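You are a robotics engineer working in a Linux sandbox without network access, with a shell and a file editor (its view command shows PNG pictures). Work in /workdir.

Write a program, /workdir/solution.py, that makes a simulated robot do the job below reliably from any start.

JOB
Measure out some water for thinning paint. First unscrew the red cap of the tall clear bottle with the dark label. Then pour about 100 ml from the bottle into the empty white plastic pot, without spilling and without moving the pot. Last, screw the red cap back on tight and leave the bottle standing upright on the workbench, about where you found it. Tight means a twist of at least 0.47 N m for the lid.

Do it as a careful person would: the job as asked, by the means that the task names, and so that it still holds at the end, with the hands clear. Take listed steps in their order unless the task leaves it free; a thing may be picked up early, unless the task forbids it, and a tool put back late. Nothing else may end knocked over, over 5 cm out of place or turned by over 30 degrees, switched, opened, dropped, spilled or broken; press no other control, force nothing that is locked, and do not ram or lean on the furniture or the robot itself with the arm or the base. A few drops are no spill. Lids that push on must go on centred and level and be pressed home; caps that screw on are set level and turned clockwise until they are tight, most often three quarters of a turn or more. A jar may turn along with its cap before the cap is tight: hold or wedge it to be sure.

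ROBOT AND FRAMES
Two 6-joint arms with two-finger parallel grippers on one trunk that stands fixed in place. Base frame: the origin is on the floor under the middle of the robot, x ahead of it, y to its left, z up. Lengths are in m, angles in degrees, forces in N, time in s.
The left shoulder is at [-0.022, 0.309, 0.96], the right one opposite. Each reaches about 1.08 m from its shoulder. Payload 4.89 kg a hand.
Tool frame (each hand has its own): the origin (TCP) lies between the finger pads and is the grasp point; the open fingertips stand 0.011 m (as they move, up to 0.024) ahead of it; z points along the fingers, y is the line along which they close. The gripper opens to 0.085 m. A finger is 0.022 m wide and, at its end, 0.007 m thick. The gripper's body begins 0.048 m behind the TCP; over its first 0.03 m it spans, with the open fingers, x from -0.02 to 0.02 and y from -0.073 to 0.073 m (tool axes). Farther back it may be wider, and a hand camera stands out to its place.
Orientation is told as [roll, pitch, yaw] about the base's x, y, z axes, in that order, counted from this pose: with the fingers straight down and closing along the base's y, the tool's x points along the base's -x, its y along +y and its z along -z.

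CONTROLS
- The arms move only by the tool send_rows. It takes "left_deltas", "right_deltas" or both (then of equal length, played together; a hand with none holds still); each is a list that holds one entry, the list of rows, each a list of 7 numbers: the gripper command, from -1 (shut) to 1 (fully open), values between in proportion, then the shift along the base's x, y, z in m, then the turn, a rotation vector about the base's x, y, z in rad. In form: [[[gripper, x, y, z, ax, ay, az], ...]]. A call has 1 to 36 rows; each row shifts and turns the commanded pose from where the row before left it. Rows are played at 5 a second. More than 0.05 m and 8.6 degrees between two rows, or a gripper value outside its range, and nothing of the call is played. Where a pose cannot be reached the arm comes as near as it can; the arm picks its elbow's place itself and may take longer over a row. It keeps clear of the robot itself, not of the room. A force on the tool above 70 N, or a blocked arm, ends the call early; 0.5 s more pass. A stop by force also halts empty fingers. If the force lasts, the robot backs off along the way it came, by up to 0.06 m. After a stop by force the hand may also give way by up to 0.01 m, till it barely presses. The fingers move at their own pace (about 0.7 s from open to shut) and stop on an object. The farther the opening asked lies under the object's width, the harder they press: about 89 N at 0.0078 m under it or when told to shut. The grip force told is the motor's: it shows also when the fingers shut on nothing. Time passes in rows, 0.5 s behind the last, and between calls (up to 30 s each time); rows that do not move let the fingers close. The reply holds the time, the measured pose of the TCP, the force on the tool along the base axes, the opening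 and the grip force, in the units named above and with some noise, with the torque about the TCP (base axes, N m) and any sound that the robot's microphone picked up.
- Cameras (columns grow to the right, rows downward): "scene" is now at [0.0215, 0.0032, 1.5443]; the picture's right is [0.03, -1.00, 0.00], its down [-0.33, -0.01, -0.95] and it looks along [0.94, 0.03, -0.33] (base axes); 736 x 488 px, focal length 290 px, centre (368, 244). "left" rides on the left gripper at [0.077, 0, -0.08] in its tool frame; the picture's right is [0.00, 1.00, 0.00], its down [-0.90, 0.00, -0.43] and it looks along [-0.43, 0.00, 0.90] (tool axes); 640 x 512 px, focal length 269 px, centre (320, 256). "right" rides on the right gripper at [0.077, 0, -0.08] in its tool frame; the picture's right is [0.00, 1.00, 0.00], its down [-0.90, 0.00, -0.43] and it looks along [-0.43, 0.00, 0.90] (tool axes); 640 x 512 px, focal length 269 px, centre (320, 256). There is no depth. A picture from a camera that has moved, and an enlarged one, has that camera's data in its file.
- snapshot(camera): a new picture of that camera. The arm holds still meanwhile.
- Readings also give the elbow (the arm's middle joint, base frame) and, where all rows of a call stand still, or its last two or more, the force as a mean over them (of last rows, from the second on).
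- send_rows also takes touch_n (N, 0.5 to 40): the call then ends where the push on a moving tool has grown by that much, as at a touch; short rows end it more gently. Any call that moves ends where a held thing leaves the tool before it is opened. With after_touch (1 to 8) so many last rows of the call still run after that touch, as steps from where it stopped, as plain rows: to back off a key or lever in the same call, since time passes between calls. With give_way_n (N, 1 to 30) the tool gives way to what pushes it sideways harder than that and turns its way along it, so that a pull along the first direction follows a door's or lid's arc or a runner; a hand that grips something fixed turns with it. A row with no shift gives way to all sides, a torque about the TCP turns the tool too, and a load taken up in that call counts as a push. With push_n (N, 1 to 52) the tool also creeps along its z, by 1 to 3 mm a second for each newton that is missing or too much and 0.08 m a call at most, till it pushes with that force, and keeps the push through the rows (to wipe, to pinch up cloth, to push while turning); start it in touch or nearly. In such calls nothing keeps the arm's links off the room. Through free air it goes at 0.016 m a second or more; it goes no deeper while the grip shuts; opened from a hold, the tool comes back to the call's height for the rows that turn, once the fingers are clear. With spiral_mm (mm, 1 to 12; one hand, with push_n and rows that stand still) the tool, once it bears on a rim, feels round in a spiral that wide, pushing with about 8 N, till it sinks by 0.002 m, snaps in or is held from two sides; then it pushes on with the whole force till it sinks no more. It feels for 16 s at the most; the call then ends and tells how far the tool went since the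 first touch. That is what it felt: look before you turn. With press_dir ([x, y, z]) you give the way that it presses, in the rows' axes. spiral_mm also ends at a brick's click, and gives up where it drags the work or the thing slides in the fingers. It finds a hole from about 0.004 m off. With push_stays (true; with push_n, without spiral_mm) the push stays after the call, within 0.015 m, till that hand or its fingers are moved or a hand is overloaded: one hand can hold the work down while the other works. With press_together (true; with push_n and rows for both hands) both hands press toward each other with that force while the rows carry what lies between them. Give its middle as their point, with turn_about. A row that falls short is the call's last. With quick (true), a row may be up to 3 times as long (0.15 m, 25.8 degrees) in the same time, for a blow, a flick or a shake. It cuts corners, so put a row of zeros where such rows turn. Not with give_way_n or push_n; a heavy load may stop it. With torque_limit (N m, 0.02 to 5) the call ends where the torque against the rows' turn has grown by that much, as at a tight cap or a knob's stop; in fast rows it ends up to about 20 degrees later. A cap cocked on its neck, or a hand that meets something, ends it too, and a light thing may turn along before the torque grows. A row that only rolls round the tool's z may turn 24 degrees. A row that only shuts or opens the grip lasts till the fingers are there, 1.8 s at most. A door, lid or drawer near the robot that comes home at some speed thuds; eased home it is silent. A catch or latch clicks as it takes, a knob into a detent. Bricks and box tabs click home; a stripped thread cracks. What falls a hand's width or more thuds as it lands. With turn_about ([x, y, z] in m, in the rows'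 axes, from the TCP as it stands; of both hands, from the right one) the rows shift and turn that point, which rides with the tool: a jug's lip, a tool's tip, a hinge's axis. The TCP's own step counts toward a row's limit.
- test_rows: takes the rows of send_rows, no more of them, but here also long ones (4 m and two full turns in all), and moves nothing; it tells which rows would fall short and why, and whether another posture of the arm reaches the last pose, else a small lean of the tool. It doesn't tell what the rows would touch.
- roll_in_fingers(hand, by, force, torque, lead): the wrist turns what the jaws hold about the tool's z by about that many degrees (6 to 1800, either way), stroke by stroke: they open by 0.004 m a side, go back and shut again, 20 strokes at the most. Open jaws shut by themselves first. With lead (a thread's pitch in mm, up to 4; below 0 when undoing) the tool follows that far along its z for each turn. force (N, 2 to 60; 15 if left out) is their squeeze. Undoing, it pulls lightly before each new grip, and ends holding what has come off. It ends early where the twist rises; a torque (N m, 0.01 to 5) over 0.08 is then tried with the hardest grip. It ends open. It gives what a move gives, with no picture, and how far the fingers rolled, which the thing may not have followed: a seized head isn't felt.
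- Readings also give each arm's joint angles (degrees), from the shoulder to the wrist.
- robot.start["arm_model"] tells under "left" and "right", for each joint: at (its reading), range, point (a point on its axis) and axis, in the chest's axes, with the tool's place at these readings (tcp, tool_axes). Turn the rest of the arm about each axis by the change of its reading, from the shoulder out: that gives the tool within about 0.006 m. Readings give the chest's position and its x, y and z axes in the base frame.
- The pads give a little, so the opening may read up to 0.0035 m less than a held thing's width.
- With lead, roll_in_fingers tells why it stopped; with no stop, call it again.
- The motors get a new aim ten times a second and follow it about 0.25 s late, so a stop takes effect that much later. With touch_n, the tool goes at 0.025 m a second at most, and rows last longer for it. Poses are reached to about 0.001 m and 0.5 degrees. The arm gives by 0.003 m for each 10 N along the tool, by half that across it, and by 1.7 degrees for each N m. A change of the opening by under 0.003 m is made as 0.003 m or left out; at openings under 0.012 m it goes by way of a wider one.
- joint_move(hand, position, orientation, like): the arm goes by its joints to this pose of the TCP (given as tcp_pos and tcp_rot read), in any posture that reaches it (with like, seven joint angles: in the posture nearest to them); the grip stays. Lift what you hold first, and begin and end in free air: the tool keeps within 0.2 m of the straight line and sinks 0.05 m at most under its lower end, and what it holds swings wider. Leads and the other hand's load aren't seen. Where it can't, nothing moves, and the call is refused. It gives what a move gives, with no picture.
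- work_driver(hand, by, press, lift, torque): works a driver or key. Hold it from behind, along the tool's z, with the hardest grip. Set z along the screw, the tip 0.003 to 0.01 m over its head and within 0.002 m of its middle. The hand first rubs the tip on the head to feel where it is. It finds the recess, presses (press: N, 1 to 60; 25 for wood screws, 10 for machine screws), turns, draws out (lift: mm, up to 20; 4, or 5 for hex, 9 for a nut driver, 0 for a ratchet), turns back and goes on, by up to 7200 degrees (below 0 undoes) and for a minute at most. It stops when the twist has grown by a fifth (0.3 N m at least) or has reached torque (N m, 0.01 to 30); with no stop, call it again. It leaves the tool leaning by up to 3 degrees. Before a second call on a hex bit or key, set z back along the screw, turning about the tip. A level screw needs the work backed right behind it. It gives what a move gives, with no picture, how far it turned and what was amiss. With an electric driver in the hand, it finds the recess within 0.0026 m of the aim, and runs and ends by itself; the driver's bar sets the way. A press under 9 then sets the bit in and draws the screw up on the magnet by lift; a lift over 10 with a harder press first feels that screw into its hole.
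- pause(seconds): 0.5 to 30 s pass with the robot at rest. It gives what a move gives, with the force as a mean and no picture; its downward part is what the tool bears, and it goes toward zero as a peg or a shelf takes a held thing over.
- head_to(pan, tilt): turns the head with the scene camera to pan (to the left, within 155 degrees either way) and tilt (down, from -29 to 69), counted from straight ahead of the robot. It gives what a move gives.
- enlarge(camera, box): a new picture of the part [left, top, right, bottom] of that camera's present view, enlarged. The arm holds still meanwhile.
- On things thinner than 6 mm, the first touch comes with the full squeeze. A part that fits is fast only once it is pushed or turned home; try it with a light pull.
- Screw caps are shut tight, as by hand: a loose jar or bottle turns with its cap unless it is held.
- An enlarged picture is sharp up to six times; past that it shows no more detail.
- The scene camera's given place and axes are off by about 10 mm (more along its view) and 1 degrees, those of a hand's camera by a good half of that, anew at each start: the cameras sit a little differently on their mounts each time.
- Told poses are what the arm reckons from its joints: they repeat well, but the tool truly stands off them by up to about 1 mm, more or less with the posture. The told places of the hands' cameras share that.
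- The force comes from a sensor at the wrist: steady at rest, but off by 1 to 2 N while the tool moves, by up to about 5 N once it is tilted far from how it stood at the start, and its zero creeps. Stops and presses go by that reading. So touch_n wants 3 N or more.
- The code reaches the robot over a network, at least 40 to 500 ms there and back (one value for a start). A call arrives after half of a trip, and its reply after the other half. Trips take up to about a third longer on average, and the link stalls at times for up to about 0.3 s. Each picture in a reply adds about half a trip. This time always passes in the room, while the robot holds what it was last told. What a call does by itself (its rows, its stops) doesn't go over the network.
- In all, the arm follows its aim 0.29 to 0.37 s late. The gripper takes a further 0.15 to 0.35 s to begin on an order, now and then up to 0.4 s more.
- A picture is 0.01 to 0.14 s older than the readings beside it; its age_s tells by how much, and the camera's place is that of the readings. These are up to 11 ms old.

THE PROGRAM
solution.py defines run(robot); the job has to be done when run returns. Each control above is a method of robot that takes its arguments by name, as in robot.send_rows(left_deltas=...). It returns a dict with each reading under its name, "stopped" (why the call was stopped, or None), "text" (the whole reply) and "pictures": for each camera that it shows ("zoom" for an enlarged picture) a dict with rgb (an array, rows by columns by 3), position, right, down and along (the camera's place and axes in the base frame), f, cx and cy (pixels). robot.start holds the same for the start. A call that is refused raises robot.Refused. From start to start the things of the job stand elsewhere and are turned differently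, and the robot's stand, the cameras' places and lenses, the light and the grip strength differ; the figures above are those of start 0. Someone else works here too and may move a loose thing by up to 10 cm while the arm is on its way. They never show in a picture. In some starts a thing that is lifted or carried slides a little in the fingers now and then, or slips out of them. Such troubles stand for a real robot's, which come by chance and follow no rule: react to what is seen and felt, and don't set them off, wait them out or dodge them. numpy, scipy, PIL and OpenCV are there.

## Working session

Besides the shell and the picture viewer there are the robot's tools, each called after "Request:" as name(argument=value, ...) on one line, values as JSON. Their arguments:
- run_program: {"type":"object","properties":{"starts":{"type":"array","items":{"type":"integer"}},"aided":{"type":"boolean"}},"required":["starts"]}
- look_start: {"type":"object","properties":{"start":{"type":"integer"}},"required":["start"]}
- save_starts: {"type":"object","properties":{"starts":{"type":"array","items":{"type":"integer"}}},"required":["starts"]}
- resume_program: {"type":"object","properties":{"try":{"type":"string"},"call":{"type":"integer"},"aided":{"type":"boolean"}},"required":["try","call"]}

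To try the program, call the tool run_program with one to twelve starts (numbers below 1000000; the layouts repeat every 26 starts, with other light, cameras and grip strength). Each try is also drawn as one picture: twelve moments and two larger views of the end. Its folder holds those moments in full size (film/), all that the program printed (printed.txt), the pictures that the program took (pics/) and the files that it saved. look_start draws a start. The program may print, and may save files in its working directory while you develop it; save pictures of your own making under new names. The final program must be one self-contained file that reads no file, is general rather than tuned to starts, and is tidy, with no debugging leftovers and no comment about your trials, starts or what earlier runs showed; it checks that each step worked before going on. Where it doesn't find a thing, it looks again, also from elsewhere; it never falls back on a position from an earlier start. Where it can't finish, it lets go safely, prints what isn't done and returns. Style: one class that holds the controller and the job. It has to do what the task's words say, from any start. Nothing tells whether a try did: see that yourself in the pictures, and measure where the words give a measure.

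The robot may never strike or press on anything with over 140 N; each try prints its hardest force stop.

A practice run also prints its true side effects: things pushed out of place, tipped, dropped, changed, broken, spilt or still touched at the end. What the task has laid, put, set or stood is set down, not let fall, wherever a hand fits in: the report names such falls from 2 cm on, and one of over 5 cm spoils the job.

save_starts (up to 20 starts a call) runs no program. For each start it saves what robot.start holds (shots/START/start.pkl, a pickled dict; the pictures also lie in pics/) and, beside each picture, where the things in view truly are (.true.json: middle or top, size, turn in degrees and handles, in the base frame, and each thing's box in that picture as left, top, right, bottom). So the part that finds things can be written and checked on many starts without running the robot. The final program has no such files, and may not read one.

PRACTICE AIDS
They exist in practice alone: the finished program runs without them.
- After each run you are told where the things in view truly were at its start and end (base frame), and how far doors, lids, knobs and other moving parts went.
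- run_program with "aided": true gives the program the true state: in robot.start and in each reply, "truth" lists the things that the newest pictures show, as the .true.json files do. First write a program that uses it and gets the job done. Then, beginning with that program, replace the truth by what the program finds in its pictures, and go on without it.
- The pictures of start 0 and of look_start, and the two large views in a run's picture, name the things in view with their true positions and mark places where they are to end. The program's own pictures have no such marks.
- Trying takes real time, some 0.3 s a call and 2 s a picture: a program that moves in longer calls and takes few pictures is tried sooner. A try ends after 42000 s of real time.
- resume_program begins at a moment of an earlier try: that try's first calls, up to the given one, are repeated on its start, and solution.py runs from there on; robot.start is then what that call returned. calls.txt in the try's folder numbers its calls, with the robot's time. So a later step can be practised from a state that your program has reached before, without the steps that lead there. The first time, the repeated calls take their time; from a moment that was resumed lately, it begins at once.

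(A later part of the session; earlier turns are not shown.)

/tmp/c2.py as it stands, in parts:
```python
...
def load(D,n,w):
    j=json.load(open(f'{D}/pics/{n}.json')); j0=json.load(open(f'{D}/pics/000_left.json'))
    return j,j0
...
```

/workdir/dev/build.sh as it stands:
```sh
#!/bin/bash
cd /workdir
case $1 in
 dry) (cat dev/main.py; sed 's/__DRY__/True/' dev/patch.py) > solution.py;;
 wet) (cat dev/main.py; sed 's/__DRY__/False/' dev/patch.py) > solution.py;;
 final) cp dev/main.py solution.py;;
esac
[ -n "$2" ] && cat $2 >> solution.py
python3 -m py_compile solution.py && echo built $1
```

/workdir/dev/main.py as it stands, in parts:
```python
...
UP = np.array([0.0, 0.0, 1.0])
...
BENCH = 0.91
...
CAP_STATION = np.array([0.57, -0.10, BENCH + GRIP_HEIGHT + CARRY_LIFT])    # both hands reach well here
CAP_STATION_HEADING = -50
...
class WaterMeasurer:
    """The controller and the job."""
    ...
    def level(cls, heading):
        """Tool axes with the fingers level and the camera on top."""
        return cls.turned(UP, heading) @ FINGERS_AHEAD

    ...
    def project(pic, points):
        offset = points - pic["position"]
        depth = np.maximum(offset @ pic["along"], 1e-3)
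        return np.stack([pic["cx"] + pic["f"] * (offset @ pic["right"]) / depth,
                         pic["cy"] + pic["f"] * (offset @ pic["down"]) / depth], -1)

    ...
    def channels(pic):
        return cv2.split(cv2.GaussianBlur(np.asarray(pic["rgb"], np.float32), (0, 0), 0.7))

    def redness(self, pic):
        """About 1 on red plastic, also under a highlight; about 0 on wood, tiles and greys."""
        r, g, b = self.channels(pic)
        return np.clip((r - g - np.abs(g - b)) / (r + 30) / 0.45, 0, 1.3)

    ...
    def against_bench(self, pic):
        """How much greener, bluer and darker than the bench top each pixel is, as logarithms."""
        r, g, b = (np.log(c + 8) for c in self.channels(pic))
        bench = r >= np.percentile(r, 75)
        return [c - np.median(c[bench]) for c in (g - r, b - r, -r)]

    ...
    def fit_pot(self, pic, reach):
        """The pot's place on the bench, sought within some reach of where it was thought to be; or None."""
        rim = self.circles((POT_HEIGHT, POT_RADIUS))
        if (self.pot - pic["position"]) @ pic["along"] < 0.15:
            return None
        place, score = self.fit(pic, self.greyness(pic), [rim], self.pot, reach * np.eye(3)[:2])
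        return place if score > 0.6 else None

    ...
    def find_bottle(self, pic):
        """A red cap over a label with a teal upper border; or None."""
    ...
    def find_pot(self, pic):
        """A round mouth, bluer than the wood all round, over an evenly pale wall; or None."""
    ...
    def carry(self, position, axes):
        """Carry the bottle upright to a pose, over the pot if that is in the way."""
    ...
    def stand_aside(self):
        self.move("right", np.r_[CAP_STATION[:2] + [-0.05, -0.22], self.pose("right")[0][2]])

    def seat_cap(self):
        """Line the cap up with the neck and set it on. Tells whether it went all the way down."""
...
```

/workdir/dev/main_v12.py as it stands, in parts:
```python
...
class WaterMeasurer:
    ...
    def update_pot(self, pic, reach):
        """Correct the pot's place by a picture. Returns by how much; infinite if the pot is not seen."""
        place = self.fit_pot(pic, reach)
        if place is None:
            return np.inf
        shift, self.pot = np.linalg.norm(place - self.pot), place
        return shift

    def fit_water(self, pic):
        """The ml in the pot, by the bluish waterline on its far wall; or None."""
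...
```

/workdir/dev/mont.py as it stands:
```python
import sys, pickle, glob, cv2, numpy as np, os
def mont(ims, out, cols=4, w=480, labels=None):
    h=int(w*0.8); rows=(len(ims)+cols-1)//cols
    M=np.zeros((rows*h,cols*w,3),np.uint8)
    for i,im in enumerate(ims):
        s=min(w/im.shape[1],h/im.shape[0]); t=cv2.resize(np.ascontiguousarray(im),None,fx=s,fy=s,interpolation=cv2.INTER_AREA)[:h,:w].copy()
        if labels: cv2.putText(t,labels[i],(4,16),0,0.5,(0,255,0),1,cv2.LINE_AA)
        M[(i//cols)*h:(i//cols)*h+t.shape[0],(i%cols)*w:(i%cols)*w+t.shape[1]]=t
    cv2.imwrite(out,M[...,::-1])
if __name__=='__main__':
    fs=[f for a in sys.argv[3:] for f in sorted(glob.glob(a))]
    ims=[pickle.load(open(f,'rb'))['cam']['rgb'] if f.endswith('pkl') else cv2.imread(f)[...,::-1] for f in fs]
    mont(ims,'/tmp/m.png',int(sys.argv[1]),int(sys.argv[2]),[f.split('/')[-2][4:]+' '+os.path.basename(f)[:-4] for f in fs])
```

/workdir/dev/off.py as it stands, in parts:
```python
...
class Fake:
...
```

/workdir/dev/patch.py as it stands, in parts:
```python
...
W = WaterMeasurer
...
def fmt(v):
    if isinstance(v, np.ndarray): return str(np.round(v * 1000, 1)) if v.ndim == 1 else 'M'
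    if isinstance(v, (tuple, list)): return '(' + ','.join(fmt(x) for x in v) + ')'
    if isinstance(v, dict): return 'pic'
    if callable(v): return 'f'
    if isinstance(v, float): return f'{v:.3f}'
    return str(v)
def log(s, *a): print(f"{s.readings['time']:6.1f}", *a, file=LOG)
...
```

```bash
cd /workdir; sed -n 8,30p runs/007_start6/printed.txt | cut -c1-170
```

```text
  16.0    14 send_ approach dei [0.915, -0.397, 1.031] t0 y-91 | lid [0.915, -0.397, 1.145] t0 y-91 | mix [0.975, 0.06, 0.953] t0 y-123 
  18.5    16 send_ approach dei [0.915, -0.397, 1.031] t0 y-91 | lid [0.915, -0.397, 1.145] t0 y-91 | mix [0.975, 0.06, 0.953] t0 y-123 
  20.7    19 send_ grip     dei@r [-3, 0, 1] t0 y-91 w0.0721 g49 F[-1.55, -0.93, 3.06] | lid [0.915, -0.397, 1.146] t0 y-91 | mix [0.975, 0.06, 0.953] t0 y-123 
SPOT [ 0.915 -0.14 ] -5 10
  31.1    43 send_ lift     dei@r [-3, 0, 1] t0 y-91 w0.0721 g48 F[-0.9, 0.4, -2.8] | lid [0.918, -0.397, 1.17] t0 y-91 | mix [0.975, 0.06, 0.953] t0 y-123 
  32.3    45 pause lift     dei@r [-3, 0, 1] t0 y-91 w0.0721 g49 F[-0.99, 0.21, -2.69] | lid [0.917, -0.397, 1.17] t0 y-91 | mix [0.975, 0.06, 0.953] t0 y-123 
  35.3    49 send_ put      dei@r [-4, 0, 0] t1 y-71 w0.0716 g45 F[0.6, -1.4, -2.9] | lid [0.913, -0.14, 1.165] t1 y-71 | mix [0.975, 0.06, 0.953] t0 y-123 
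  36.5    50 send_ put      dei@r [-4, 0, 0] t0 y-72 w0.0716 g45 F[0.7, -0.4, 0.1] | lid [0.915, -0.14, 1.146] t0 y-72 | mix [0.975, 0.06, 0.953] t0 y-123 
  37.9    52 send_ put      dei@r [-5, 0, 1] t0 y-72 w0.0853 g0 F[0.38, -0.38, 2.11] | lid [0.916, -0.14, 1.145] t0 y-72 | mix [0.975, 0.06, 0.953] t0 y-123 
  39.6    53 send_ put      dei [0.916, -0.14, 1.031] t0 y-72 | lid [0.916, -0.14, 1.145] t0 y-72 | mix [0.975, 0.06, 0.953] t0 y-123 
  41.8    54 send_ put      dei [0.916, -0.14, 1.031] t0 y-72 | lid [0.916, -0.14, 1.145] t0 y-72 | mix [0.975, 0.06, 0.953] t0 y-123 
jmove right [ 0.4  -0.55  1.3 ] [-42.5 -15.5   0.   79.4  63.9  90.  -42.5]
  45.3    56 joint put      dei [0.916, -0.14, 1.031] t0 y-72 | mix [0.975, 0.06, 0.953] t0 y-123 
AZ -25
  48.2    59 send_ approach dei [0.916, -0.14, 1.031] t0 y-72 | lid [0.916, -0.14, 1.145] t0 y-72 | mix [0.975, 0.06, 0.953] t0 y-123 
  50.7    61 send_ approach dei [0.916, -0.14, 1.031] t0 y-72 | lid [0.916, -0.14, 1.145] t0 y-72 | mix [0.975, 0.06, 0.953] t0 y-123 
  53.0    64 send_ approach dei [0.916, -0.14, 1.031] t0 y-72 | lid [0.916, -0.14, 1.145] t0 y-72 | mix [0.975, 0.06, 0.953] t0 y-123 
  55.2    66 send_ grip     dei@l [-3, -2, 0] t0 y-71 w0.0705 g33 F[0.49, 0.94, -0.42] | lid [0.918, -0.139, 1.146] t0 y-71 | mix [0.975, 0.06, 0.953] t0 y-123 
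  56.5    68 send_ weigh    dei@l [-3, -1, 0] t0 y-71 w0.0707 g33 F[0.5, 0.9, -5.6] | lid [0.918, -0.139, 1.147] t0 y-71 | mix [0.975, 0.06, 0.953] t0 y-123 
  58.2    70 pause weigh    dei@l [-3, -2, 0] t0 y-71 w0.0707 g33 F[0.61, 1.07, -5.83] | lid [0.918, -0.139, 1.148] t0 y-71 | mix [0.975, 0.06, 0.953] t0 y-123 
  60.0    72 send_ weigh    dei@l [-6, -1, 0] t0 y-71 w0.0805 g0 F[0.35, 0.95, -2.26] | lid [0.917, -0.14, 1.145] t0 y-71 | mix [0.975, 0.06, 0.953] t0 y-123 
  61.7    73 pause weigh    dei@l [-6, -1, 0] t0 y-71 w0.0805 g0 F[0.05, 0.95, 0.14] | lid [0.917, -0.14, 1.145] t0 y-71 | mix [0.975, 0.06, 0.953] t0 y-123 
  63.4    75 pause weigh    dei@l [-6, -1, 0] t0 y-71 w0.0805 g0 F[0.09, 0.96, 0.18] | lid [0.917, -0.14, 1.145] t0 y-71 | mix [0.975, 0.06, 0.953] t0 y-123 
```

```bash
cd /workdir; python3 - <<'EOF'
import pickle
ids={n:pickle.load(open(f'shots/{n}/start.pkl','rb'))['right_tcp_pos'] for n in range(16)}
open('dev/ids.py','w').write('''
IDS = %r
def which(s): return min(IDS, key=lambda n: np.linalg.norm(np.array(IDS[n]) - s.robot.start['right_tcp_pos']))
''' % {k:[float(x) for x in v] for k,v in ids.items()})
open('dev/t14.py','w').write(open('dev/ids.py').read()+'''
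_survey = W.survey
def survey(s, *things):
    _survey(s, *things); n = which(s)
    if not hasattr(s, 'once'):
        s.once = 1
        if n == 7: s.bottle = s.bottle + [0.0, 0.095, 0]
        if n == 8: s.bottle = s.bottle + [-0.07, -0.06, 0]; s.pot = s.pot + [0.02, -0.09, 0]
        if n == 11: s.bottle = s.bottle + [0.095, 0.0, 0]
    log(s, 'survey', things, fmt(s.bottle), fmt(s.pot))
W.survey = survey
_afar = W.look_from_afar
def afar(s, hand, heading):
    r = _afar(s, hand, heading)
    if which(s) == 15 and not hasattr(s, 'twice'):
        s.twice = 1; s.bottle = s.bottle + [-0.02, -0.06, 0]
    return r
W.look_from_afar = afar
_uns = W.unscrew
def unscrew(s):
    _uns(s); n = which(s)
    if n == 7: s.pot = s.pot + [0.0, 0.095, 0]
    if n == 11: s.pot = s.pot + [-0.06, -0.07, 0]
    if n == 15: s.pot = s.pot + [0.04, 0.02, 0]
W.unscrew = unscrew
_screw = W.screw_on
def screw_on(s):
    if which(s) not in (5, 13): return _screw(s)
    s.carry(CAP_STATION, s.level(CAP_STATION_HEADING))
    _l = s.lower; s.lower = lambda *a: False
    s.seat_cap(); s.lower = _l; s.stand_aside()
    raise RuntimeError('forced')
W.screw_on = screw_on
W.look_into_pot = lambda s: 100.0
''')
EOF
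dev/build.sh dry dev/t14.py
```

```text
built dry
```

Request:
run_program(starts=[5,13,7,8,11,15], aided=true)

```text
start 5: the program ran to its end; ended at 184 s after 100 calls; force stops 0; side effects: spirit/cap is still touched; picture: runs/014_start5/film.png
truly, at the start (base frame, m): deionised water bottle middle [0.886, -0.14, 1.031], turned -23.0 degrees; mixing pot middle [0.884, 0.211, 0.953], turned 157.0 degrees
truly, at the end (base frame, m): deionised water bottle middle [0.893, -0.143, 1.032], turned -10.0 degrees; mixing pot middle [0.884, 0.211, 0.953], turned 157.0 degrees; lid middle [0.52, -0.319, 1.243], turned -36.0 degrees
truly, parts that move: fixings drawer slides from 0 (shut) to 340 (open) mm: 0 at the start, 0 to 0 on the way, 0 at the end; driver trigger slides from 0 (shut) to 8 (open) mm: -0 at the start, -0 to -0 on the way, -0 at the end; driver chuck turns from 0 (shut) to 360 (open) degrees: -0 at the start, -0 to -0 on the way, -0 at the end; abrasives drawer slides from 0 (shut) to 340 (open) mm: 0 at the start, 0 to 0 on the way, 0 at the end
not done: screwing the cap on: forced
not done: the bottle is left open
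not done: laying the cap down: the right hand finds no place for the cap

start 13: the program ran to its end; ended at 193 s after 102 calls; force stops 0; side effects: none; picture: runs/014_start13/film.png
truly, at the start (base frame, m): deionised water bottle middle [0.788, -0.359, 1.031], turned -109.0 degrees; mixing pot middle [0.753, 0.169, 0.953], turned 6.0 degrees
truly, at the end (base frame, m): deionised water bottle middle [0.749, -0.042, 1.031], turned -84.0 degrees; mixing pot middle [0.753, 0.169, 0.953], turned 6.0 degrees; lid middle [0.731, -0.181, 0.921], turned -102.0 degrees; battery pack middle [0.951, -0.17, 0.936], turned -90.0 degrees
truly, parts that move: driver trigger slides from 0 (shut) to 8 (open) mm: -0 at the start, -0 to -0 on the way, -0 at the end; tools drawer slides from 0 (shut) to 340 (open) mm: 0 at the start, 0 to 0 on the way, 0 at the end; driver chuck turns from 0 (shut) to 360 (open) degrees: -0 at the start, -0 to -0 on the way, -0 at the end; fixings drawer slides from 0 (shut) to 340 (open) mm: 0 at the start, 0 to 0 on the way, 0 at the end; first screw slides from 0 (shut) to 18 (open) mm: 0 at the start, 0 to 0 on the way, 0 at the end; second screw slides from 0 (shut) to 18 (open) mm: 0 at the start, 0 to 0 on the way, 0 at the end; abrasives drawer slides from 0 (shut) to 340 (open) mm: 0 at the start, 0 to 0 on the way, 0 at the end
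not done: screwing the cap on: forced
not done: standing the bottle back: the bottle is not seen standing where it was set down
not done: the bottle is left open

start 7: the program ran to its end; ended at 167 s after 87 calls; force stops 0; side effects: none; picture: runs/014_start7/film.png
truly, at the start (base frame, m): deionised water bottle middle [0.832, -0.236, 1.031], turned -93.0 degrees; mixing pot middle [0.843, 0.223, 0.953], turned 174.0 degrees; lid middle [0.832, -0.236, 1.145], turned -93.0 degrees
truly, at the end (base frame, m): deionised water bottle middle [0.829, -0.236, 1.031], turned -99.0 degrees; mixing pot middle [0.843, 0.223, 0.953], turned 174.0 degrees; lid middle [0.829, -0.236, 1.146], turned -9.0 degrees
truly, parts that move: fixings drawer slides from 0 (shut) to 340 (open) mm: 0 at the start, 0 to 0 on the way, 0 at the end; driver trigger slides from 0 (shut) to 8 (open) mm: -0 at the start, -0 to -0 on the way, -0 at the end; driver chuck turns from 0 (shut) to 360 (open) degrees: -0 at the start, -0 to -0 on the way, -0 at the end; tools drawer slides from 0 (shut) to 340 (open) mm: 0 at the start, 0 to 0 on the way, 0 at the end
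not done: measuring out the water: the pot could not be found

start 8: the program ran to its end; ended at 259 s after 129 calls; force stops 0; side effects: none; picture: runs/014_start8/film.png
truly, at the start (base frame, m): deionised water bottle middle [0.788, -0.365, 1.031], turned -48.0 degrees; mixing pot middle [0.831, 0.268, 0.953], turned -170.0 degrees; lid middle [0.788, -0.365, 1.145], turned -48.0 degrees
truly, at the end (base frame, m): deionised water bottle middle [0.79, -0.365, 1.031], turned -54.0 degrees; mixing pot middle [0.831, 0.268, 0.953], turned -170.0 degrees
truly, parts that move: tools drawer slides from 0 (shut) to 340 (open) mm: 0 at the start, 0 to 0 on the way, 0 at the end; first screw slides from 0 (shut) to 18 (open) mm: 0 at the start, 0 to 0 on the way, 0 at the end; fixings drawer slides from 0 (shut) to 340 (open) mm: 0 at the start, 0 to 0 on the way, 0 at the end; driver trigger slides from 0 (shut) to 8 (open) mm: -0 at the start, -0 to -0 on the way, -0 at the end; abrasives drawer slides from 0 (shut) to 340 (open) mm: 0 at the start, 0 to 0 on the way, 0 at the end
done: 100 ml poured, cap tight, bottle back in its place

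start 11: the program ran to its end; ended at 256 s after 127 calls; force stops 0; side effects: none; picture: runs/014_start11/film.png
truly, at the start (base frame, m): deionised water bottle middle [0.894, -0.08, 1.031], turned 70.0 degrees; mixing pot middle [0.93, 0.243, 0.953], turned 145.0 degrees
truly, at the end (base frame, m): deionised water bottle middle [0.896, -0.08, 1.031], turned 62.0 degrees; mixing pot middle [0.93, 0.243, 0.953], turned 145.0 degrees
truly, parts that move: fixings drawer slides from 0 (shut) to 340 (open) mm: 0 at the start, 0 to 0 on the way, 0 at the end; driver trigger slides from 0 (shut) to 8 (open) mm: -0 at the start, -0 to -0 on the way, -0 at the end; driver chuck turns from 0 (shut) to 360 (open) degrees: -0 at the start, -0 to -0 on the way, -0 at the end; first screw slides from 0 (shut) to 18 (open) mm: 0 at the start, 0 to 0 on the way, 0 at the end; abrasives drawer slides from 0 (shut) to 340 (open) mm: 0 at the start, 0 to 0 on the way, 0 at the end
done: 100 ml poured, cap tight, bottle back in its place

start 15: the program ran to its end; ended at 196 s after 88 calls; force stops 0; side effects: none; picture: runs/014_start15/film.png
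truly, at the start (base frame, m): deionised water bottle middle [0.891, -0.056, 1.031], turned -121.0 degrees; mixing pot middle [0.905, 0.174, 0.953], turned 2.0 degrees
truly, at the end (base frame, m): deionised water bottle middle [0.889, -0.055, 1.031], turned -126.0 degrees; mixing pot middle [0.905, 0.174, 0.953], turned 2.0 degrees
truly, parts that move: fixings drawer slides from 0 (shut) to 340 (open) mm: 0 at the start, 0 to 0 on the way, 0 at the end; driver trigger slides from 0 (shut) to 8 (open) mm: -0 at the start, -0 to -0 on the way, -0 at the end; driver chuck turns from 0 (shut) to 360 (open) degrees: -0 at the start, -0 to -0 on the way, -0 at the end; abrasives drawer slides from 0 (shut) to 340 (open) mm: 0 at the start, 0 to 0 on the way, 0 at the end
done: 100 ml poured, cap tight, bottle back in its place
```

```bash
cd /workdir; echo == 7; sed -n '/turn_cap_off/,$p' runs/014_start7/log.txt | sed -n 8,34p | cut -c1-140; echo == 13; tail -12 runs/014_start13/log.txt | cut -c1-170; echo == 5; tail -6 runs/014_start5/log.txt | cut -c1-170; ls runs/014_start7/pics | grep png | tr '\n' ' '; ls runs/014_start13/pics | grep png | tail -4
```

```text
== 7
  83.2 look_both_ways (f,-180) -> [ 571.1 -100.1 1175.1] B[570, -100, 1072]t1y-108 P[843, 223, 953]t0y174 L[571, -100, 1239]t0y69
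  92.0    fit fit_pot [847.2 281.2 910. ] moved [ 23.2 -37.8   0. ] 0.1
  92.0 fit_pot (pic,0.050) -> None 
  93.3 find_pot (pic) -> None 
  95.2 find_pot (pic) -> None 
  97.1 find_pot (pic) -> None 
  98.9 find_pot (pic) -> None 
 101.1 find_pot (pic) -> None 
 103.5 find_pot (pic) -> None 
 103.5    fit fit_label [ 682.8  500.1 1110.1] moved [-0.   0.  14.3] 0.98
 103.5 has_slid () -> False 
 110.1    fit fit_label [ 570.  -100.3 1090.7] moved [-0.6  0.2 14.7] 0.96
 114.1    fit fit_cap [ 575.5 -100.2 1229.2] moved [ 5.9 -0.3 -8.1] 0.68
 114.1 held_cap (pic) -> [-5.8  0.4 20.2] 
 114.1    fit locate_ring [ 570.1  -98.5 1174.8] moved [-0.2  1.5  4.1] 0.86
 117.2    fit fit_cap [ 563.6  -99.6 1229.1] moved [-5.6  0.3 -7.7] 0.73
 117.2 held_cap (pic) -> [-5.5  0.4 19.8] 
 117.2    fit locate_ring [ 571.  -100.3 1174.2] moved [ 0.7 -0.3  3.5] 0.9
 117.2 look_both_ways (f,180) -> [ 570.7  -99.4 1174.5] B[570, -100, 1072]t0y-108 P[843, 223, 953]t0y174 L[569, -100, 1234]t0y-111
 117.2    fit fit_cap [ 563.6  -99.6 1229.2] moved [-5.5  0.3 -7.6] 0.74
 117.2 held_cap () -> [-5.4  0.4 19.7] 
 117.2    fit fit_label [ 570.2  -99.9 1090.6] moved [-0.5  0.2 14.6] 0.96
 117.2 straighten ([ 570.7  -99.4 1174.5]) -> False 
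 124.6     send_rows ['stopped in row 10 (right hand): the force on the tool changed by as much as was asked; the'] R [ 570.5  -99.2 1202.6]
 124.6 lower (right,0.036) -> True 
 124.6    fit fit_cap [ 564.5  -98.8 1182.7] moved [-5.9  0.4 -7.9] 0.74
 124.6 held_cap () -> [-5.7  0.3 20. ] 
== 13
 167.1     send_rows ['stopped in row 19 (left hand): the force on the tool changed by as much as was asked; the '] R [ 519.4 -319.4 1265.2] L [ 750.1  -42.4 1035.4]
 167.1 lower (left,0.059) -> True 
 168.3     send_rows ['stopped in row 3 (left hand): the force on the tool changed by as much as was asked; the c'] R [ 519.4 -319.4 1265.2] L [ 750.   -42.4 1035.4]
 168.3 lower (left,0.020) -> True 
 168.3 touch_down () -> None B[749, -42, 1032]t0y-84 P[753, 169, 953]t0y6 L[521, -320, 1252]t1y69
 171.2    fit fit_label [ 751.7  -43.8 1050. ] moved [ 1.8 -1.3  0. ] 0.46
 173.1    fit fit_pot [758.4 168.  910. ] moved [ 3.8 -1.4  0. ] 0.97
 173.1 fit_pot (pic,0.050) -> [758.4 168.  910. ] 
 173.1    fit fit_label [ 788.1  -70.  1050. ] moved [ 38.3 -27.5   0. ] 0.47
 173.1 look_from_afar (left,-25) -> False B[749, -42, 1031]t0y-84 P[753, 169, 953]t0y6 L[520, -319, 1252]t1y69
 186.1     send_rows ['stopped in row 22 (right hand): the force on the tool changed by as much as was asked; the'] R [ 729.1 -182.9  935.8] L [ 532.2   59.  1094.7]
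 186.1 lower (right,0.070) -> True 
== 5
 174.4     send_rows ['stopped in row 3 (left hand): the force on the tool changed by as much as was asked; the c'] R [ 520.3 -319.5 1252.7] L [ 887.4 -140.5 1050.8]
 174.4 lower (left,0.036) -> True 
 174.4 touch_down () -> None B[886, -140, 1033]t3y-10 P[884, 211, 953]t0y157 L[520, -320, 1243]t0y148
 177.4    fit fit_label [ 894.9 -143.3 1050. ] moved [ 8.3 -3.1  0. ] 0.81
 177.4 set_down ([ 886.7 -140.2  910. ],-25) -> None B[893, -143, 1032]t0y-10 P[884, 211, 953]t0y157 L[520, -319, 1243]t0y148
 181.2 put_back () -> None B[893, -143, 1032]t0y-10 P[884, 211, 953]t0y157 L[520, -320, 1243]t0y148
000_left.png 000_right.png 000_scene.png 005_scene.png 006_zoom.png 008_left.png 009_zoom.png 012_zoom.png 020_left.png 023_left.png 025_right.png 026_zoom.png 029_zoom.png 031_left.png 040_zoom.png 042_zoom.png 043_zoom.png 046_zoom.png 050_zoom.png 052_scene.png 053_zoom.png 055_scene.png 056_zoom.png 058_scene.png 059_zoom.png 061_scene.png 062_zoom.png 064_scene.png 065_zoom.png 067_scene.png 068_zoom.png 069_left.png 072_left.png 075_zoom.png 078_zoom.png 079_zoom.png 080_left.png 086_zoom.png 093_left.png 101_zoom.png 099_left.png
105_left.png
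112_left.png
114_left.png
```

```bash
cd /workdir; python3 dev/mont.py 3 420 runs/014_start7/pics/0{50,53,56,59}_zoom.png runs/014_start13/pics/11{2,4}_left.png
```

```text
(no output)
```

View /tmp/m.png

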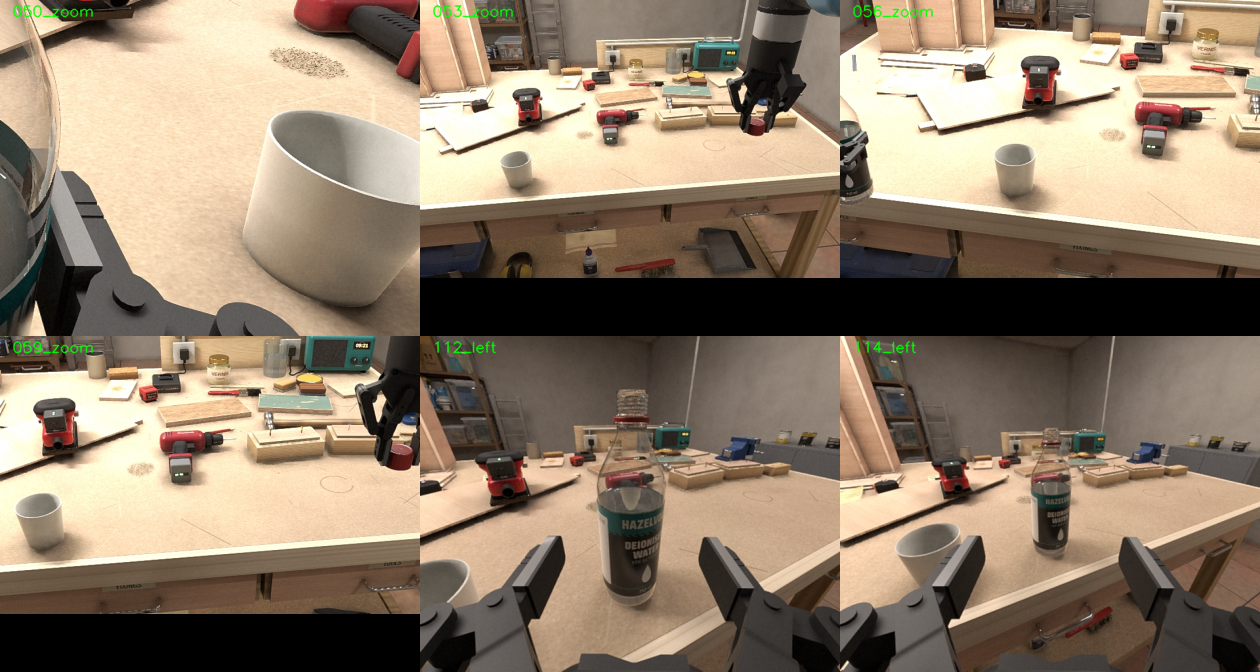

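```bash
cd /workdir; cat dev/off.py | head -30; cat > /tmp/a.py <<'EOF'
exec(open('/workdir/dev/off.py').read())
import json
from PIL import Image
w=WaterMeasurer(Fake())
print(open('runs/014_start7/pics/053_zoom.json').read()[:500])
EOF
python3 /tmp/a.py; head -3 runs/014_start7/log.txt
```

```text
import pickle,glob,numpy as np,cv2,sys,os
sys.path.insert(0,'/workdir/dev')
from main import *
from mont import mont
np.set_printoptions(precision=1,suppress=True,linewidth=200)
DIRS=sorted(glob.glob('/workdir/runs/00[67]_*'))
def L(f):
    d=pickle.load(open(f,'rb'))
    for k in('position','right','down','along'): d['cam'][k]=np.array(d['cam'][k])
    return d
def files(d,tag): return sorted(glob.glob(f'{d}/d??_{tag}.pkl'))
class Fake:
    start=pickle.load(open('/workdir/shots/5/start.pkl','rb'))
    def snapshot(s,camera): return {'pictures':{camera:s.cam}}
def handof(w,d):
    w.readings=d['r']; return min(('left','right'),key=lambda h:np.linalg.norm(w.pose(h)[0]-d['cam']['position']))
def see(w,d):
    h=handof(w,d); w.robot.cam=d['cam']; return h,(w.picture(h) if h in w.calibrated else w.calibrate(h))
def draw(w,pic,solids,place,convex=True,im=None):
    im=np.ascontiguousarray(pic['rgb']).copy() if im is None else im
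    for s in solids:
        p,n=w.outline(pic,s+place)
        for u in w.project(pic,p): cv2.circle(im,tuple(np.round((u-0.5)*16).astype(int)),16,(0,255,0),-1,cv2.LINE_AA,4)
    return im
_f=WaterMeasurer.fit
def _g(s,*a,**k):
    p,s.sc=_f(s,*a,**k); return p,s.sc
WaterMeasurer.fit=_g
_sb=WaterMeasurer.search_bench
def _h(s,*a):
{"position": [0.0155, -0.0143, 1.5203], "right": [-0.1408, -0.99, 0.0001], "down": [-0.5258, 0.0747, -0.8473], "along": [0.8389, -0.1194, -0.5311], "f": 551.4, "cx": 376.3, "cy": 256.8, "age_s": 0.029}
   6.5 find_bottle (pic) -> [ 808. -229.  910.] 
   6.5 find_pot (pic) -> [824. 224. 910.] 
   6.5 survey ('bottle', 'pot') [ 808. -134.  910.] [824. 224. 910.]
```

```bash
cd /workdir; sed -n 30,60p dev/off.py; cat >> dev/off.py <<'EOF'
import json
from PIL import Image
def P(f):
    d=json.load(open(f[:-4]+'.json')); d={k:np.array(v) if isinstance(v,list) else v for k,v in d.items()}
    d['rgb']=np.array(Image.open(f).convert('RGB')); return d
EOF
cat > /tmp/a.py <<'EOF'
exec(open('/workdir/dev/off.py').read())
w=WaterMeasurer(Fake())
ims=[]
for n in ('006','053','056','059'):
    pic=P(f'runs/014_start7/pics/{n}_zoom.png')
    r=w.find_pot(pic); print(n,r,w.__dict__.get('rating'),w.__dict__.get('rt'))
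    green, blue, dark = w.against_bench(pic)
    uneven = np.hypot(*np.gradient(cv2.GaussianBlur(dark, (0, 0), 1.0)))
    u=w.project(pic,np.array([.826,.224,BENCH+.05])).astype(int); print(u,[round(float(c[u[1],u[0]]),2) for c in(green,blue,dark,uneven)],pic['rgb'][u[1],u[0]],pic['rgb'][u[1],u[0]+60])
    w.pot=np.array([.826,.224,BENCH]); print(w.fit_pot(pic,0.03),w.sc)
EOF
python3 /tmp/a.py
```

```text
def _h(s,*a):
    p,s.rt=_sb(s,*a); return p,s.rt
WaterMeasurer.search_bench=_h
006 [0.8 0.2 0.9] None 0.9501951
[172 295] [0.04, 0.07, 0.61, 0.01] [119 107  91] [223 194 161]
[0.8 0.2 0.9] 0.97805667
053 None None 0.47158542
[172 295] [-0.06, -0.06, 0.56, 0.01] [143 128 107] [255 235 197]
[0.8 0.2 0.9] 0.7079459
056 None None 0.34032747
[304 291] [-0.06, -0.04, 0.4, 0.08] [151 139 122] [253 238 198]
[0.8 0.2 0.9] 0.7603976
059 None None 0.37102142
[ 74 320] [-0.07, -0.06, 0.55, 0.0] [143 128 108] [249 233 193]
[0.8 0.2 0.9] 0.74319744
```

```bash
cd /workdir; cat > /tmp/a.py <<'EOF'
exec(open('/workdir/dev/off.py').read())
import re
for d in sorted(glob.glob('runs/01[124]_*')):
    o=[]
    for f in sorted(glob.glob(d+'/pics/*_zoom.png')):
        p=json.load(open(f[:-4]+'.json'))
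        if p['position'][2]>1.45 and p['position'][0]<0.1:
            a=np.array(Image.open(f).convert('RGB')).reshape(-1,3).astype(float); m=a[:,1]>=np.percentile(a[:,1],75)
            o.append('%d/%d/%d'%tuple(np.median(a[m],0)))
    print(d[5:],*o[:6])
a=P('runs/014_start7/pics/056_zoom.png')['rgb'][250:330,350:700].reshape(-1,3)
a=np.concatenate([a,P('runs/014_start7/pics/056_zoom.png')['rgb'][290:345,250:330].reshape(-1,3)])
for g in range(150,256,10):
    m=(a[:,1]>=g)&(a[:,1]<g+10)
    if m.sum()>5: print(g,np.median(a[m],0),end=';')
EOF
python3 /tmp/a.py
```

```text
011_start12 188/166/145 231/209/184 224/200/176
011_start13 196/166/140 233/203/172 232/202/171
011_start2 224/194/162 255/234/199 255/236/202
011_start3 219/188/158 255/232/197 255/237/203
011_start5 201/171/141 243/217/182 250/228/195
011_start6 198/170/141
012_start0 194/166/140 227/197/168 236/209/179 228/199/169 236/209/179 227/198/168
012_start10 177/156/128 219/196/164 214/190/158 219/196/164 214/190/158
012_start4 191/171/146 240/227/199 234/217/188 240/227/199 234/217/188 240/227/199
012_start5 201/171/141 243/217/182 250/228/195 243/217/182 250/228/194
012_start6 198/170/141 227/198/165 239/211/178 230/201/168 239/211/178 230/201/168
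012_start9 194/175/150 232/213/185 232/214/186 231/213/185 232/214/186
014_start11 203/170/141 243/207/173 220/185/154 251/217/182 243/208/173 250/217/182
014_start13 196/166/140 233/204/173 233/203/172 234/204/173 241/214/184
014_start15 163/146/124 198/181/153 208/194/167 207/192/165 214/202/176
014_start5 201/171/141 243/217/182 249/228/194 251/237/208
014_start7 225/196/164 255/243/204 255/255/228 255/249/210 254/227/190 255/255/230
014_start8 186/163/136 227/201/169 240/214/180 238/214/181 242/218/185
150 [178. 153. 125.];160 [190.  165.  134.5];170 [202. 175. 144.];180 [214. 185. 154.];190 [225. 195. 162.];200 [236. 205. 171.];210 [247. 216. 179.];220 [253. 226. 188.];230 [255. 234. 195.];240 [255. 244. 204.];250 [255. 252. 212.];
```

```bash
cd /workdir; python3 - <<'EOF'
p='dev/main.py'; s=open(p).read()
a='''        return cv2.split(cv2.GaussianBlur(np.asarray(pic["rgb"], np.float32), (0, 0), 0.7))
'''
b='''        """Red, green and blue, with the warm tint restored where the picture is overexposed."""
        r, g, b = cv2.split(cv2.GaussianBlur(np.asarray(pic["rgb"], np.float32), (0, 0), 0.7))
        g = np.where(g > 245, np.maximum(g, 1.2 * b), g)
        r = np.where(r > 245, np.maximum(r, g * np.minimum(g / (b + 1), 1.25) ** 0.75), r)
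        return r, g, b
'''
assert a in s; open(p,'w').write(s.replace(a,b))
EOF
cat > dev/gain.py <<'EOF'
exec(open('/workdir/dev/off.py').read())
from multiprocessing import Pool
import re
def first(d):
    for f in sorted(glob.glob(d+'/pics/*_zoom.png')):
        p=json.load(open(f[:-4]+'.json'))
        if p['position'][2]>1.45 and p['position'][0]<0.1: return f
F={}
for d in sorted(glob.glob('/workdir/runs/0*')):
    if int(os.path.basename(d)[:3])>=8 and first(d): F.setdefault(int(d.split('start')[1]),first(d))
def truth(n):
    t=json.load(open(sorted(glob.glob(f'/workdir/shots/{n}/pics/*scene.true.json'))[0]))
    t=t if isinstance(t,list) else t['things']
    return {x['name']:np.array(x['centre']) for x in t}
T={0:((.937,-.409),(.867,.143)),1:((.933,-.053),(.933,.186)),2:((.831,-.249),(.85,.1)),3:((.862,-.536),(.844,.033)),4:((.986,.028),(.932,.177)),5:((.886,-.14),(.884,.211)),6:((.915,-.397),(.975,.06)),7:((.832,-.236),(.843,.223)),8:((.788,-.365),(.831,.268)),9:((.743,-.192),(.808,.011)),10:((.953,.064),(.832,.221)),11:((.894,-.08),(.93,.243)),12:((1.04,-.262),(.896,.164)),13:((.788,-.359),(.753,.169)),15:((.891,-.056),(.905,.174))}
def job(n):
    cv2.setNumThreads(1)
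    w=WaterMeasurer(Fake()); pic0=P(F[n]); a=pic0['rgb'].reshape(-1,3).astype(float); r0=np.median(a[a[:,1]>=np.percentile(a[:,1],75),0]); o=[]
    rng=np.random.default_rng(n)
    for lev in(110,200,260,300,340):
        cast=np.exp(rng.normal(0,0.03,3))
        pic=dict(pic0,rgb=np.clip(pic0['rgb']*cast*lev/r0+rng.normal(0,2,pic0['rgb'].shape),0,255).astype(np.uint8)); s=''
        for k,fn in enumerate((w.find_bottle,w.find_pot)):
            p=fn(pic); s+=('%.2f'%w.rt)[1 if w.rt<.995 else 0:]+('-' if p is None else ' ' if np.linalg.norm(p[:2]-T[n][k])<.06 else '!')
        o.append(s)
    return f'{n:2d} '+' | '.join(o)
if __name__=='__main__':
    print(*Pool(4).map(job,sorted(F)),sep='\n')
    w=WaterMeasurer(Fake())
    for n in('053','056','059'): w.find_pot(P(f'/workdir/runs/014_start7/pics/{n}_zoom.png')); print(w.rt)
EOF
time python3 dev/gain.py
```

```text
 0 .43 .92  | .34 .94  | .38 .95  | .38 .93  | .24 .77 
 1 .46 .93  | .47 .94  | .64 .97  | .72 .97  | .19 .86 
 2 .38 .94  | .42 .94  | .33 .90  | .27 .81  | .24 .63-
 3 .44 .95  | .59 .95  | .36 .80  | .32 .78  | .66 .75 
 4 .29 .95  | .30 .96  | .37 .97  | .53 .93  | .32 .82 
 5 .48 .93  | .48 .93  | .49 .95  | .35 .85  | .18 .77 
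 6 .55 .95  | .49 .96  | .49 .95  | .46 .95  | .45 .75 
 7 .41 .94  | .37 .95  | .40 .96  | .17 .59- | .15 .61-
 8 .40 .91  | .40 .92  | .39 .95  | .38 .88  | .20 .71 
 9 .41 .94  | .48 .92  | .50 .92  | .56 .93  | .57 .87 
10 .37 .83  | .35 .89  | .55 .86  | .46 .82  | .24 .77 
11 .44 .92  | .46 .93  | .51 .95  | .50 .88  | .31 .88 
12 .42 .93  | .38 .95  | .68 .96  | .58 .96  | .66 .93 
13 .40 .91  | .46 .93  | .26 .79  | .44 .93  | .31 .72 
15 .35 .93  | .30 .95  | .39 .95  | .37 .95  | .35 .85 
0.95145816
0.9321819
0.95309687
real	0m13.856s
user	0m26.284s
sys	0m0.522s
```

```bash
cd /workdir; python3 - <<'EOF'
p='dev/gain.py'; s=open(p).read()
s=s.replace("        o.append(s)","""        u=w.project(pic,p+0.05*UP if p is not None else np.r_[T[n][1],BENCH+.05]); R=int(pic['f']*0.085/1.0); m=np.zeros(pic['rgb'].shape[:2],np.uint8); cv2.circle(m,tuple(u.astype(int).tolist()),R,1,-1)
        w.find_pot(dict(pic,rgb=cv2.inpaint(pic['rgb'],m,3,cv2.INPAINT_TELEA))); s+='(%02d)'%(100*w.rt)
        o.append(s)""").replace("(110,200,260,300,340)","(200,260,300,340)")
open(p,'w').write(s)
EOF
sed -i 's/np.maximum(g, 1.2 \* b)/np.maximum(g, 1.22 * b)/; s/1.25) \*\* 0.75/1.25) ** 0.9/' dev/main.py; python3 dev/gain.py
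```

```text
 0 .35 .94 (30) | .26 .84 (36) | .45 .96 (30) | .56 .94 (35)
 1 .49 .94 (32) | .69 .97 (33) | .70 .97 (26) | .75 .89 (37)
 2 .37 .95 (46) | .45 .94 (46) | .48 .96 (40) | .43 .78 (34)
 3 .49 .95 (66) | .78 .97 (59) | .71 .96 (64) | .65 .83 (64)
 4 .29 .96 (34) | .42 .96 (28) | .46 .93 (31) | .65 .78 (37)
 5 .43 .94 (36) | .20 .74 (42) | .55 .95 (30) | .33 .83 (33)
 6 .49 .96 (29) | .48 .94 (35) | .48 .95 (32) | .51 .95 (29)
 7 .39 .95 (39) | .36 .84 (44) | .69 .96 (34) | .20 .74 (32)
 8 .39 .92 (31) | .43 .95 (33) | .31 .79 (33) | .29 .77 (34)
 9 .49 .92 (46) | .56 .92 (43) | .56 .95 (45) | .58 .91 (43)
10 .37 .86 (38) | .20 .60-(43) | .78 .90 (36) | .60 .83 (29)
11 .47 .93 (28) | .53 .95 (32) | .53 .91 (28) | .42 .89 (34)
12 .41 .94 (34) | .37 .90 (60) | .72 .97 (55) | .59 .80 (22)
13 .36 .92 (38) | .37 .91 (49) | .41 .92 (53) | .59 .86 (39)
15 .33 .94 (30) | .37 .96 (32) | .58 .96 (39) | .44 .85 (25)
0.9688476
0.9608696
0.9695878
```

```bash
cd /workdir; python3 - <<'EOF'
p='dev/main.py'; s=open(p).read()
i=s.index('        """Red, green and blue, with'); j=s.index('    def redness')
s=s[:i]+'''        """Red, green and blue. Overexposed parts get back the tint that the picture's other bright parts have."""
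        r, g, b = cv2.split(cv2.GaussianBlur(np.asarray(pic["rgb"], np.float32), (0, 0), 0.7))
        for upper, lower in ((g, b), (r, g)):
            over, bright = upper > 245, (upper > 190) & (upper <= 245)
            if over.any() and bright.any():
                tint = min(np.percentile(upper[bright] / (lower[bright] + 1), 75), 1.3)
                upper[over] = np.maximum(upper, tint * lower)[over]
        return r, g, b

'''+s[j:]
open(p,'w').write(s)
EOF
python3 dev/gain.py
```

```text
 0 .35 .94 (30) | .40 .95 (28) | .69!.97 (36) | .71 .93 (29)
 1 .49 .94 (32) | .60 .96 (28) | .75 .98 (26) | .73 .89 (24)
 2 .37 .95 (46) | .50 .97 (44) | .66 .98 (35) | .76 .82 (28)
 3 .50 .95 (66) | .80 .98 (59) | .77 .97 (52) | .76 .81 (55)
 4 .29 .96 (34) | .40 .97 (31) | .61 .95 (33) | .60 .77 (25)
 5 .43 .94 (36) | .47 .94 (35) | .62 .96 (30) | .63 .88 (27)
 6 .49 .96 (29) | .60 .97 (30) | .77 .97 (25) | .78 .96 (27)
 7 .39 .95 (39) | .44 .96 (30) | .55 .96 (29) | .57 .90 (26)
 8 .39 .92 (31) | .47 .95 (34) | .47 .82 (35) | .36 .78 (38)
 9 .49 .92 (46) | .57 .93 (42) | .57 .95 (41) | .58 .91 (41)
10 .37 .86 (38) | .55 .86 (29) | .78 .90 (34) | .63 .84 (29)
11 .47 .93 (28) | .53 .95 (33) | .55 .95 (29) | .54 .94 (30)
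12 .41 .94 (34) | .59 .96 (34) | .73 .97 (48) | .63 .81 (25)
13 .36 .92 (38) | .60 .95 (40) | .54 .96 (48) | .77 .82 (39)
15 .33 .94 (30) | .41 .97 (28) | .58 .97 (35) | .50 .86 (23)
0.9692618
0.966135
0.958389
```

```bash
cd /workdir; cat > dev/gain2.py <<'EOF'
src=open('/workdir/dev/gain.py').read(); exec(src[:src.index('def job')])
def job(n):
    cv2.setNumThreads(1)
    w=WaterMeasurer(Fake()); pic0=P(F[n]); a=pic0['rgb'].reshape(-1,3).astype(float); r0=np.median(a[a[:,1]>=np.percentile(a[:,1],75),0]); o=[]
    rng=np.random.default_rng(n)
    for lev in(140,200,240,260,280,300,320):
        cast=np.exp(rng.normal(0,0.03,3))
        pic=dict(pic0,rgb=np.clip(pic0['rgb']*cast*lev/r0+rng.normal(0,2,pic0['rgb'].shape),0,255).astype(np.uint8)); row=[n,lev]
        for k,fn in enumerate((w.find_bottle,w.find_pot)):
            p=fn(pic); row+=[w.rt, 0 if p is None else 1 if np.linalg.norm(p[:2]-T[n][k])<.06 else -1]
            if row[-1]==-1: print('wrong',n,lev,k,p*1000,T[n][k])
            if k==0:
                m=np.zeros(pic['rgb'].shape[:2],np.uint8); u=w.project(pic,np.r_[T[n][0],BENCH]+np.array([[0,0,0],[0,0,.24]])).astype(int); cv2.line(m,tuple(u[0].tolist()),tuple(u[1].tolist()),1,int(pic['f']*0.13))
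                q=w.find_bottle(dict(pic,rgb=cv2.inpaint(pic['rgb'],m,3,cv2.INPAINT_TELEA))); fp=w.rt
        o.append(row+[fp])
    return o
if __name__=='__main__':
    A=np.array(sum(Pool(4).map(job,sorted(F)),[]))
    for lev in np.unique(A[:,1]):
        a=A[A[:,1]==lev]; print(int(lev),'bottle min %.2f ok %d false max %.2f | pot min %.2f ok %d'%(a[:,2].min(),(a[:,3]==1).sum(),a[:,6].max(),a[:,4].min(),(a[:,5]==1).sum()))
EOF
python3 dev/gain2.py; sed -i 's/np.percentile(upper\[bright\] \/ (lower\[bright\] + 1), 75)/np.median(upper[bright] \/ (lower[bright] + 1))/' dev/main.py; python3 dev/gain2.py
```

```text
wrong 0 280 0 [ 972. -459.  910.] (0.937, -0.409)
140 bottle min 0.29 ok 15 false max 0.08 | pot min 0.84 ok 15
200 bottle min 0.30 ok 15 false max 0.03 | pot min 0.89 ok 15
240 bottle min 0.34 ok 15 false max 0.04 | pot min 0.87 ok 15
260 bottle min 0.39 ok 15 false max 0.03 | pot min 0.89 ok 15
280 bottle min 0.44 ok 14 false max 0.02 | pot min 0.88 ok 15
300 bottle min 0.40 ok 15 false max 0.04 | pot min 0.90 ok 15
320 bottle min 0.49 ok 15 false max 0.06 | pot min 0.84 ok 15
140 bottle min 0.29 ok 15 false max 0.08 | pot min 0.84 ok 15
200 bottle min 0.30 ok 15 false max 0.03 | pot min 0.89 ok 15
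240 bottle min 0.27 ok 15 false max 0.04 | pot min 0.87 ok 15
260 bottle min 0.33 ok 15 false max 0.03 | pot min 0.88 ok 15
280 bottle min 0.28 ok 15 false max 0.02 | pot min 0.87 ok 15
300 bottle min 0.38 ok 15 false max 0.04 | pot min 0.84 ok 15
320 bottle min 0.37 ok 15 false max 0.05 | pot min 0.82 ok 15
```

```bash
cd /workdir; cat > /tmp/a.py <<'EOF'
exec(open('/workdir/dev/off.py').read())
import importlib.util
sp=importlib.util.spec_from_file_location('old','/workdir/dev/main_v12.py'); old=importlib.util.module_from_spec(sp); sp.loader.exec_module(old)
w=WaterMeasurer(Fake()); o=old.WaterMeasurer(Fake())
for f in sorted(glob.glob('runs/012_*/water*.pkl'))[::2]:
    d=pickle.load(open(f,'rb')); s=f[9:-4]
    for g in(0.6,1,1.3,1.6):
        pic=dict(d['cam'],rgb=np.clip(d['cam']['rgb']*float(g),0,255).astype(np.uint8)); s+=' |'
        for x in(o,w):
            x.pot=d['pot']+[.006,-.005,0]; sh=x.update_pot(pic,0.02); v=x.fit_water(pic)
            s+=' %.1f/%s'%(1000*np.linalg.norm(x.pot-d['pot']),'-' if v is None else round(v))
        s+=' %.2f'%w.sc
    print(s)
EOF
python3 /tmp/a.py; for d in runs/008_start{0,3,5,8} runs/012_start6 runs/014_start5; do echo $d $(grep -B3 " grasp (left" $d/log.txt | grep "fit fit_" | awk '{print $1,$3}' | tr '\n' ' '); done
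```

```text
start0/water184 | 0.0/72 0.0/72 0.99 | 0.0/72 0.7/69 0.82 | 0.4/70 7.8/39 0.42 | 7.8/39 7.8/39 0.26
start10/water140 | 0.0/85 0.0/85 0.99 | 0.0/85 0.0/85 0.99 | 0.1/84 0.3/86 0.79 | 0.4/83 7.8/52 0.36
start4/water139 | 0.0/73 0.0/73 0.99 | 0.0/73 0.0/73 0.99 | 0.2/72 0.5/73 0.71 | 7.8/41 7.8/41 0.40
start4/water186 | 0.0/102 0.0/102 0.99 | 0.0/102 0.1/102 0.97 | 0.7/100 7.8/71 0.56 | 7.8/71 7.8/71 0.38
start5/water149 | 0.1/98 0.1/98 0.93 | 0.0/99 1.2/103 0.72 | 7.8/67 7.8/67 0.29 | 7.8/66 7.8/67 0.14
start6/water243 | 0.0/95 0.0/95 0.99 | 0.0/95 0.0/95 0.99 | 0.1/95 0.6/97 0.70 | 7.8/63 7.8/63 0.32
start9/water152 | 0.1/96 0.1/96 0.81 | 0.0/97 0.2/97 0.78 | 7.8/64 7.8/64 0.46 | 7.8/64 7.8/64 0.29
runs/008_start0 49.7 fit_cap 53.0 fit_cap 189.0 fit_ring_face 259.4 fit_ring_face
runs/008_start3 57.4 fit_cap 61.5 fit_cap 214.6 fit_ring_face
runs/008_start5 10.7 fit_cap 13.4 fit_cap 132.3 fit_ring_face
runs/008_start8 46.6 fit_cap 49.0 fit_cap 170.7 fit_ring_face 229.4 fit_ring_face
runs/012_start6 48.8 fit_cap 51.8 fit_cap 204.9 fit_label
runs/014_start5 11.0 fit_cap 13.6 fit_cap 31.6 fit_cap 49.0 fit_cap
```

```bash
cd /workdir; python3 - <<'EOF'
p='dev/main.py'; s=open(p).read()
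i=s.index('        """Red, green and blue.'); j=s.index('    def redness')
s=s[:i]+'''        """Red, green and blue. An overexposed bench gets its tint back; what is brighter still stays white."""
        r, g, b = cv2.split(cv2.GaussianBlur(np.asarray(pic["rgb"], np.float32), (0, 0), 0.7))
        for upper, lower in ((g, b), (r, g)):
            over, bright = upper > 245, (upper > 190) & (upper <= 245)
            if over.any() and bright.any():
                tint = min(np.median(upper[bright] / (lower[bright] + 1)), 1.3)
                upper[over] = np.maximum(upper, tint * np.minimum(lower, np.percentile(lower, 75)))[over]
        return r, g, b

'''+s[j:]
open(p,'w').write(s)
EOF
python3 /tmp/a.py; python3 dev/gain2.py; cp /tmp/a.py dev/gain3.py
```

```text
start0/water184 | 0.0/72 0.0/72 0.99 | 0.0/72 0.0/72 0.99 | 0.4/70 7.8/39 0.51 | 7.8/39 7.8/39 0.26
start10/water140 | 0.0/85 0.0/85 0.99 | 0.0/85 0.0/85 0.99 | 0.1/84 0.1/84 0.98 | 0.4/83 7.8/52 0.47
start4/water139 | 0.0/73 0.0/73 0.99 | 0.0/73 0.0/73 0.99 | 0.2/72 0.1/72 0.95 | 7.8/41 7.8/41 0.40
start4/water186 | 0.0/102 0.0/102 0.99 | 0.0/102 0.0/102 0.99 | 0.7/100 0.3/103 0.91 | 7.8/71 7.8/71 0.38
start5/water149 | 0.1/98 0.1/98 0.93 | 0.0/99 0.0/99 0.94 | 7.8/67 7.8/67 0.29 | 7.8/66 7.8/67 0.14
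start6/water243 | 0.0/95 0.0/95 0.99 | 0.0/95 0.0/95 0.99 | 0.1/95 0.1/95 0.94 | 7.8/63 7.8/63 0.32
start9/water152 | 0.1/96 0.1/96 0.81 | 0.0/97 0.0/97 0.85 | 7.8/64 7.8/64 0.48 | 7.8/64 7.8/64 0.29
140 bottle min 0.29 ok 15 false max 0.08 | pot min 0.84 ok 15
200 bottle min 0.30 ok 15 false max 0.03 | pot min 0.89 ok 15
240 bottle min 0.24 ok 15 false max 0.04 | pot min 0.86 ok 15
260 bottle min 0.13 ok 15 false max 0.02 | pot min 0.63 ok 14
280 bottle min 0.03 ok 7 false max 0.01 | pot min 0.41 ok 3
300 bottle min 0.01 ok 2 false max 0.03 | pot min 0.42 ok 0
320 bottle min 0.02 ok 3 false max 0.03 | pot min 0.33 ok 0
```

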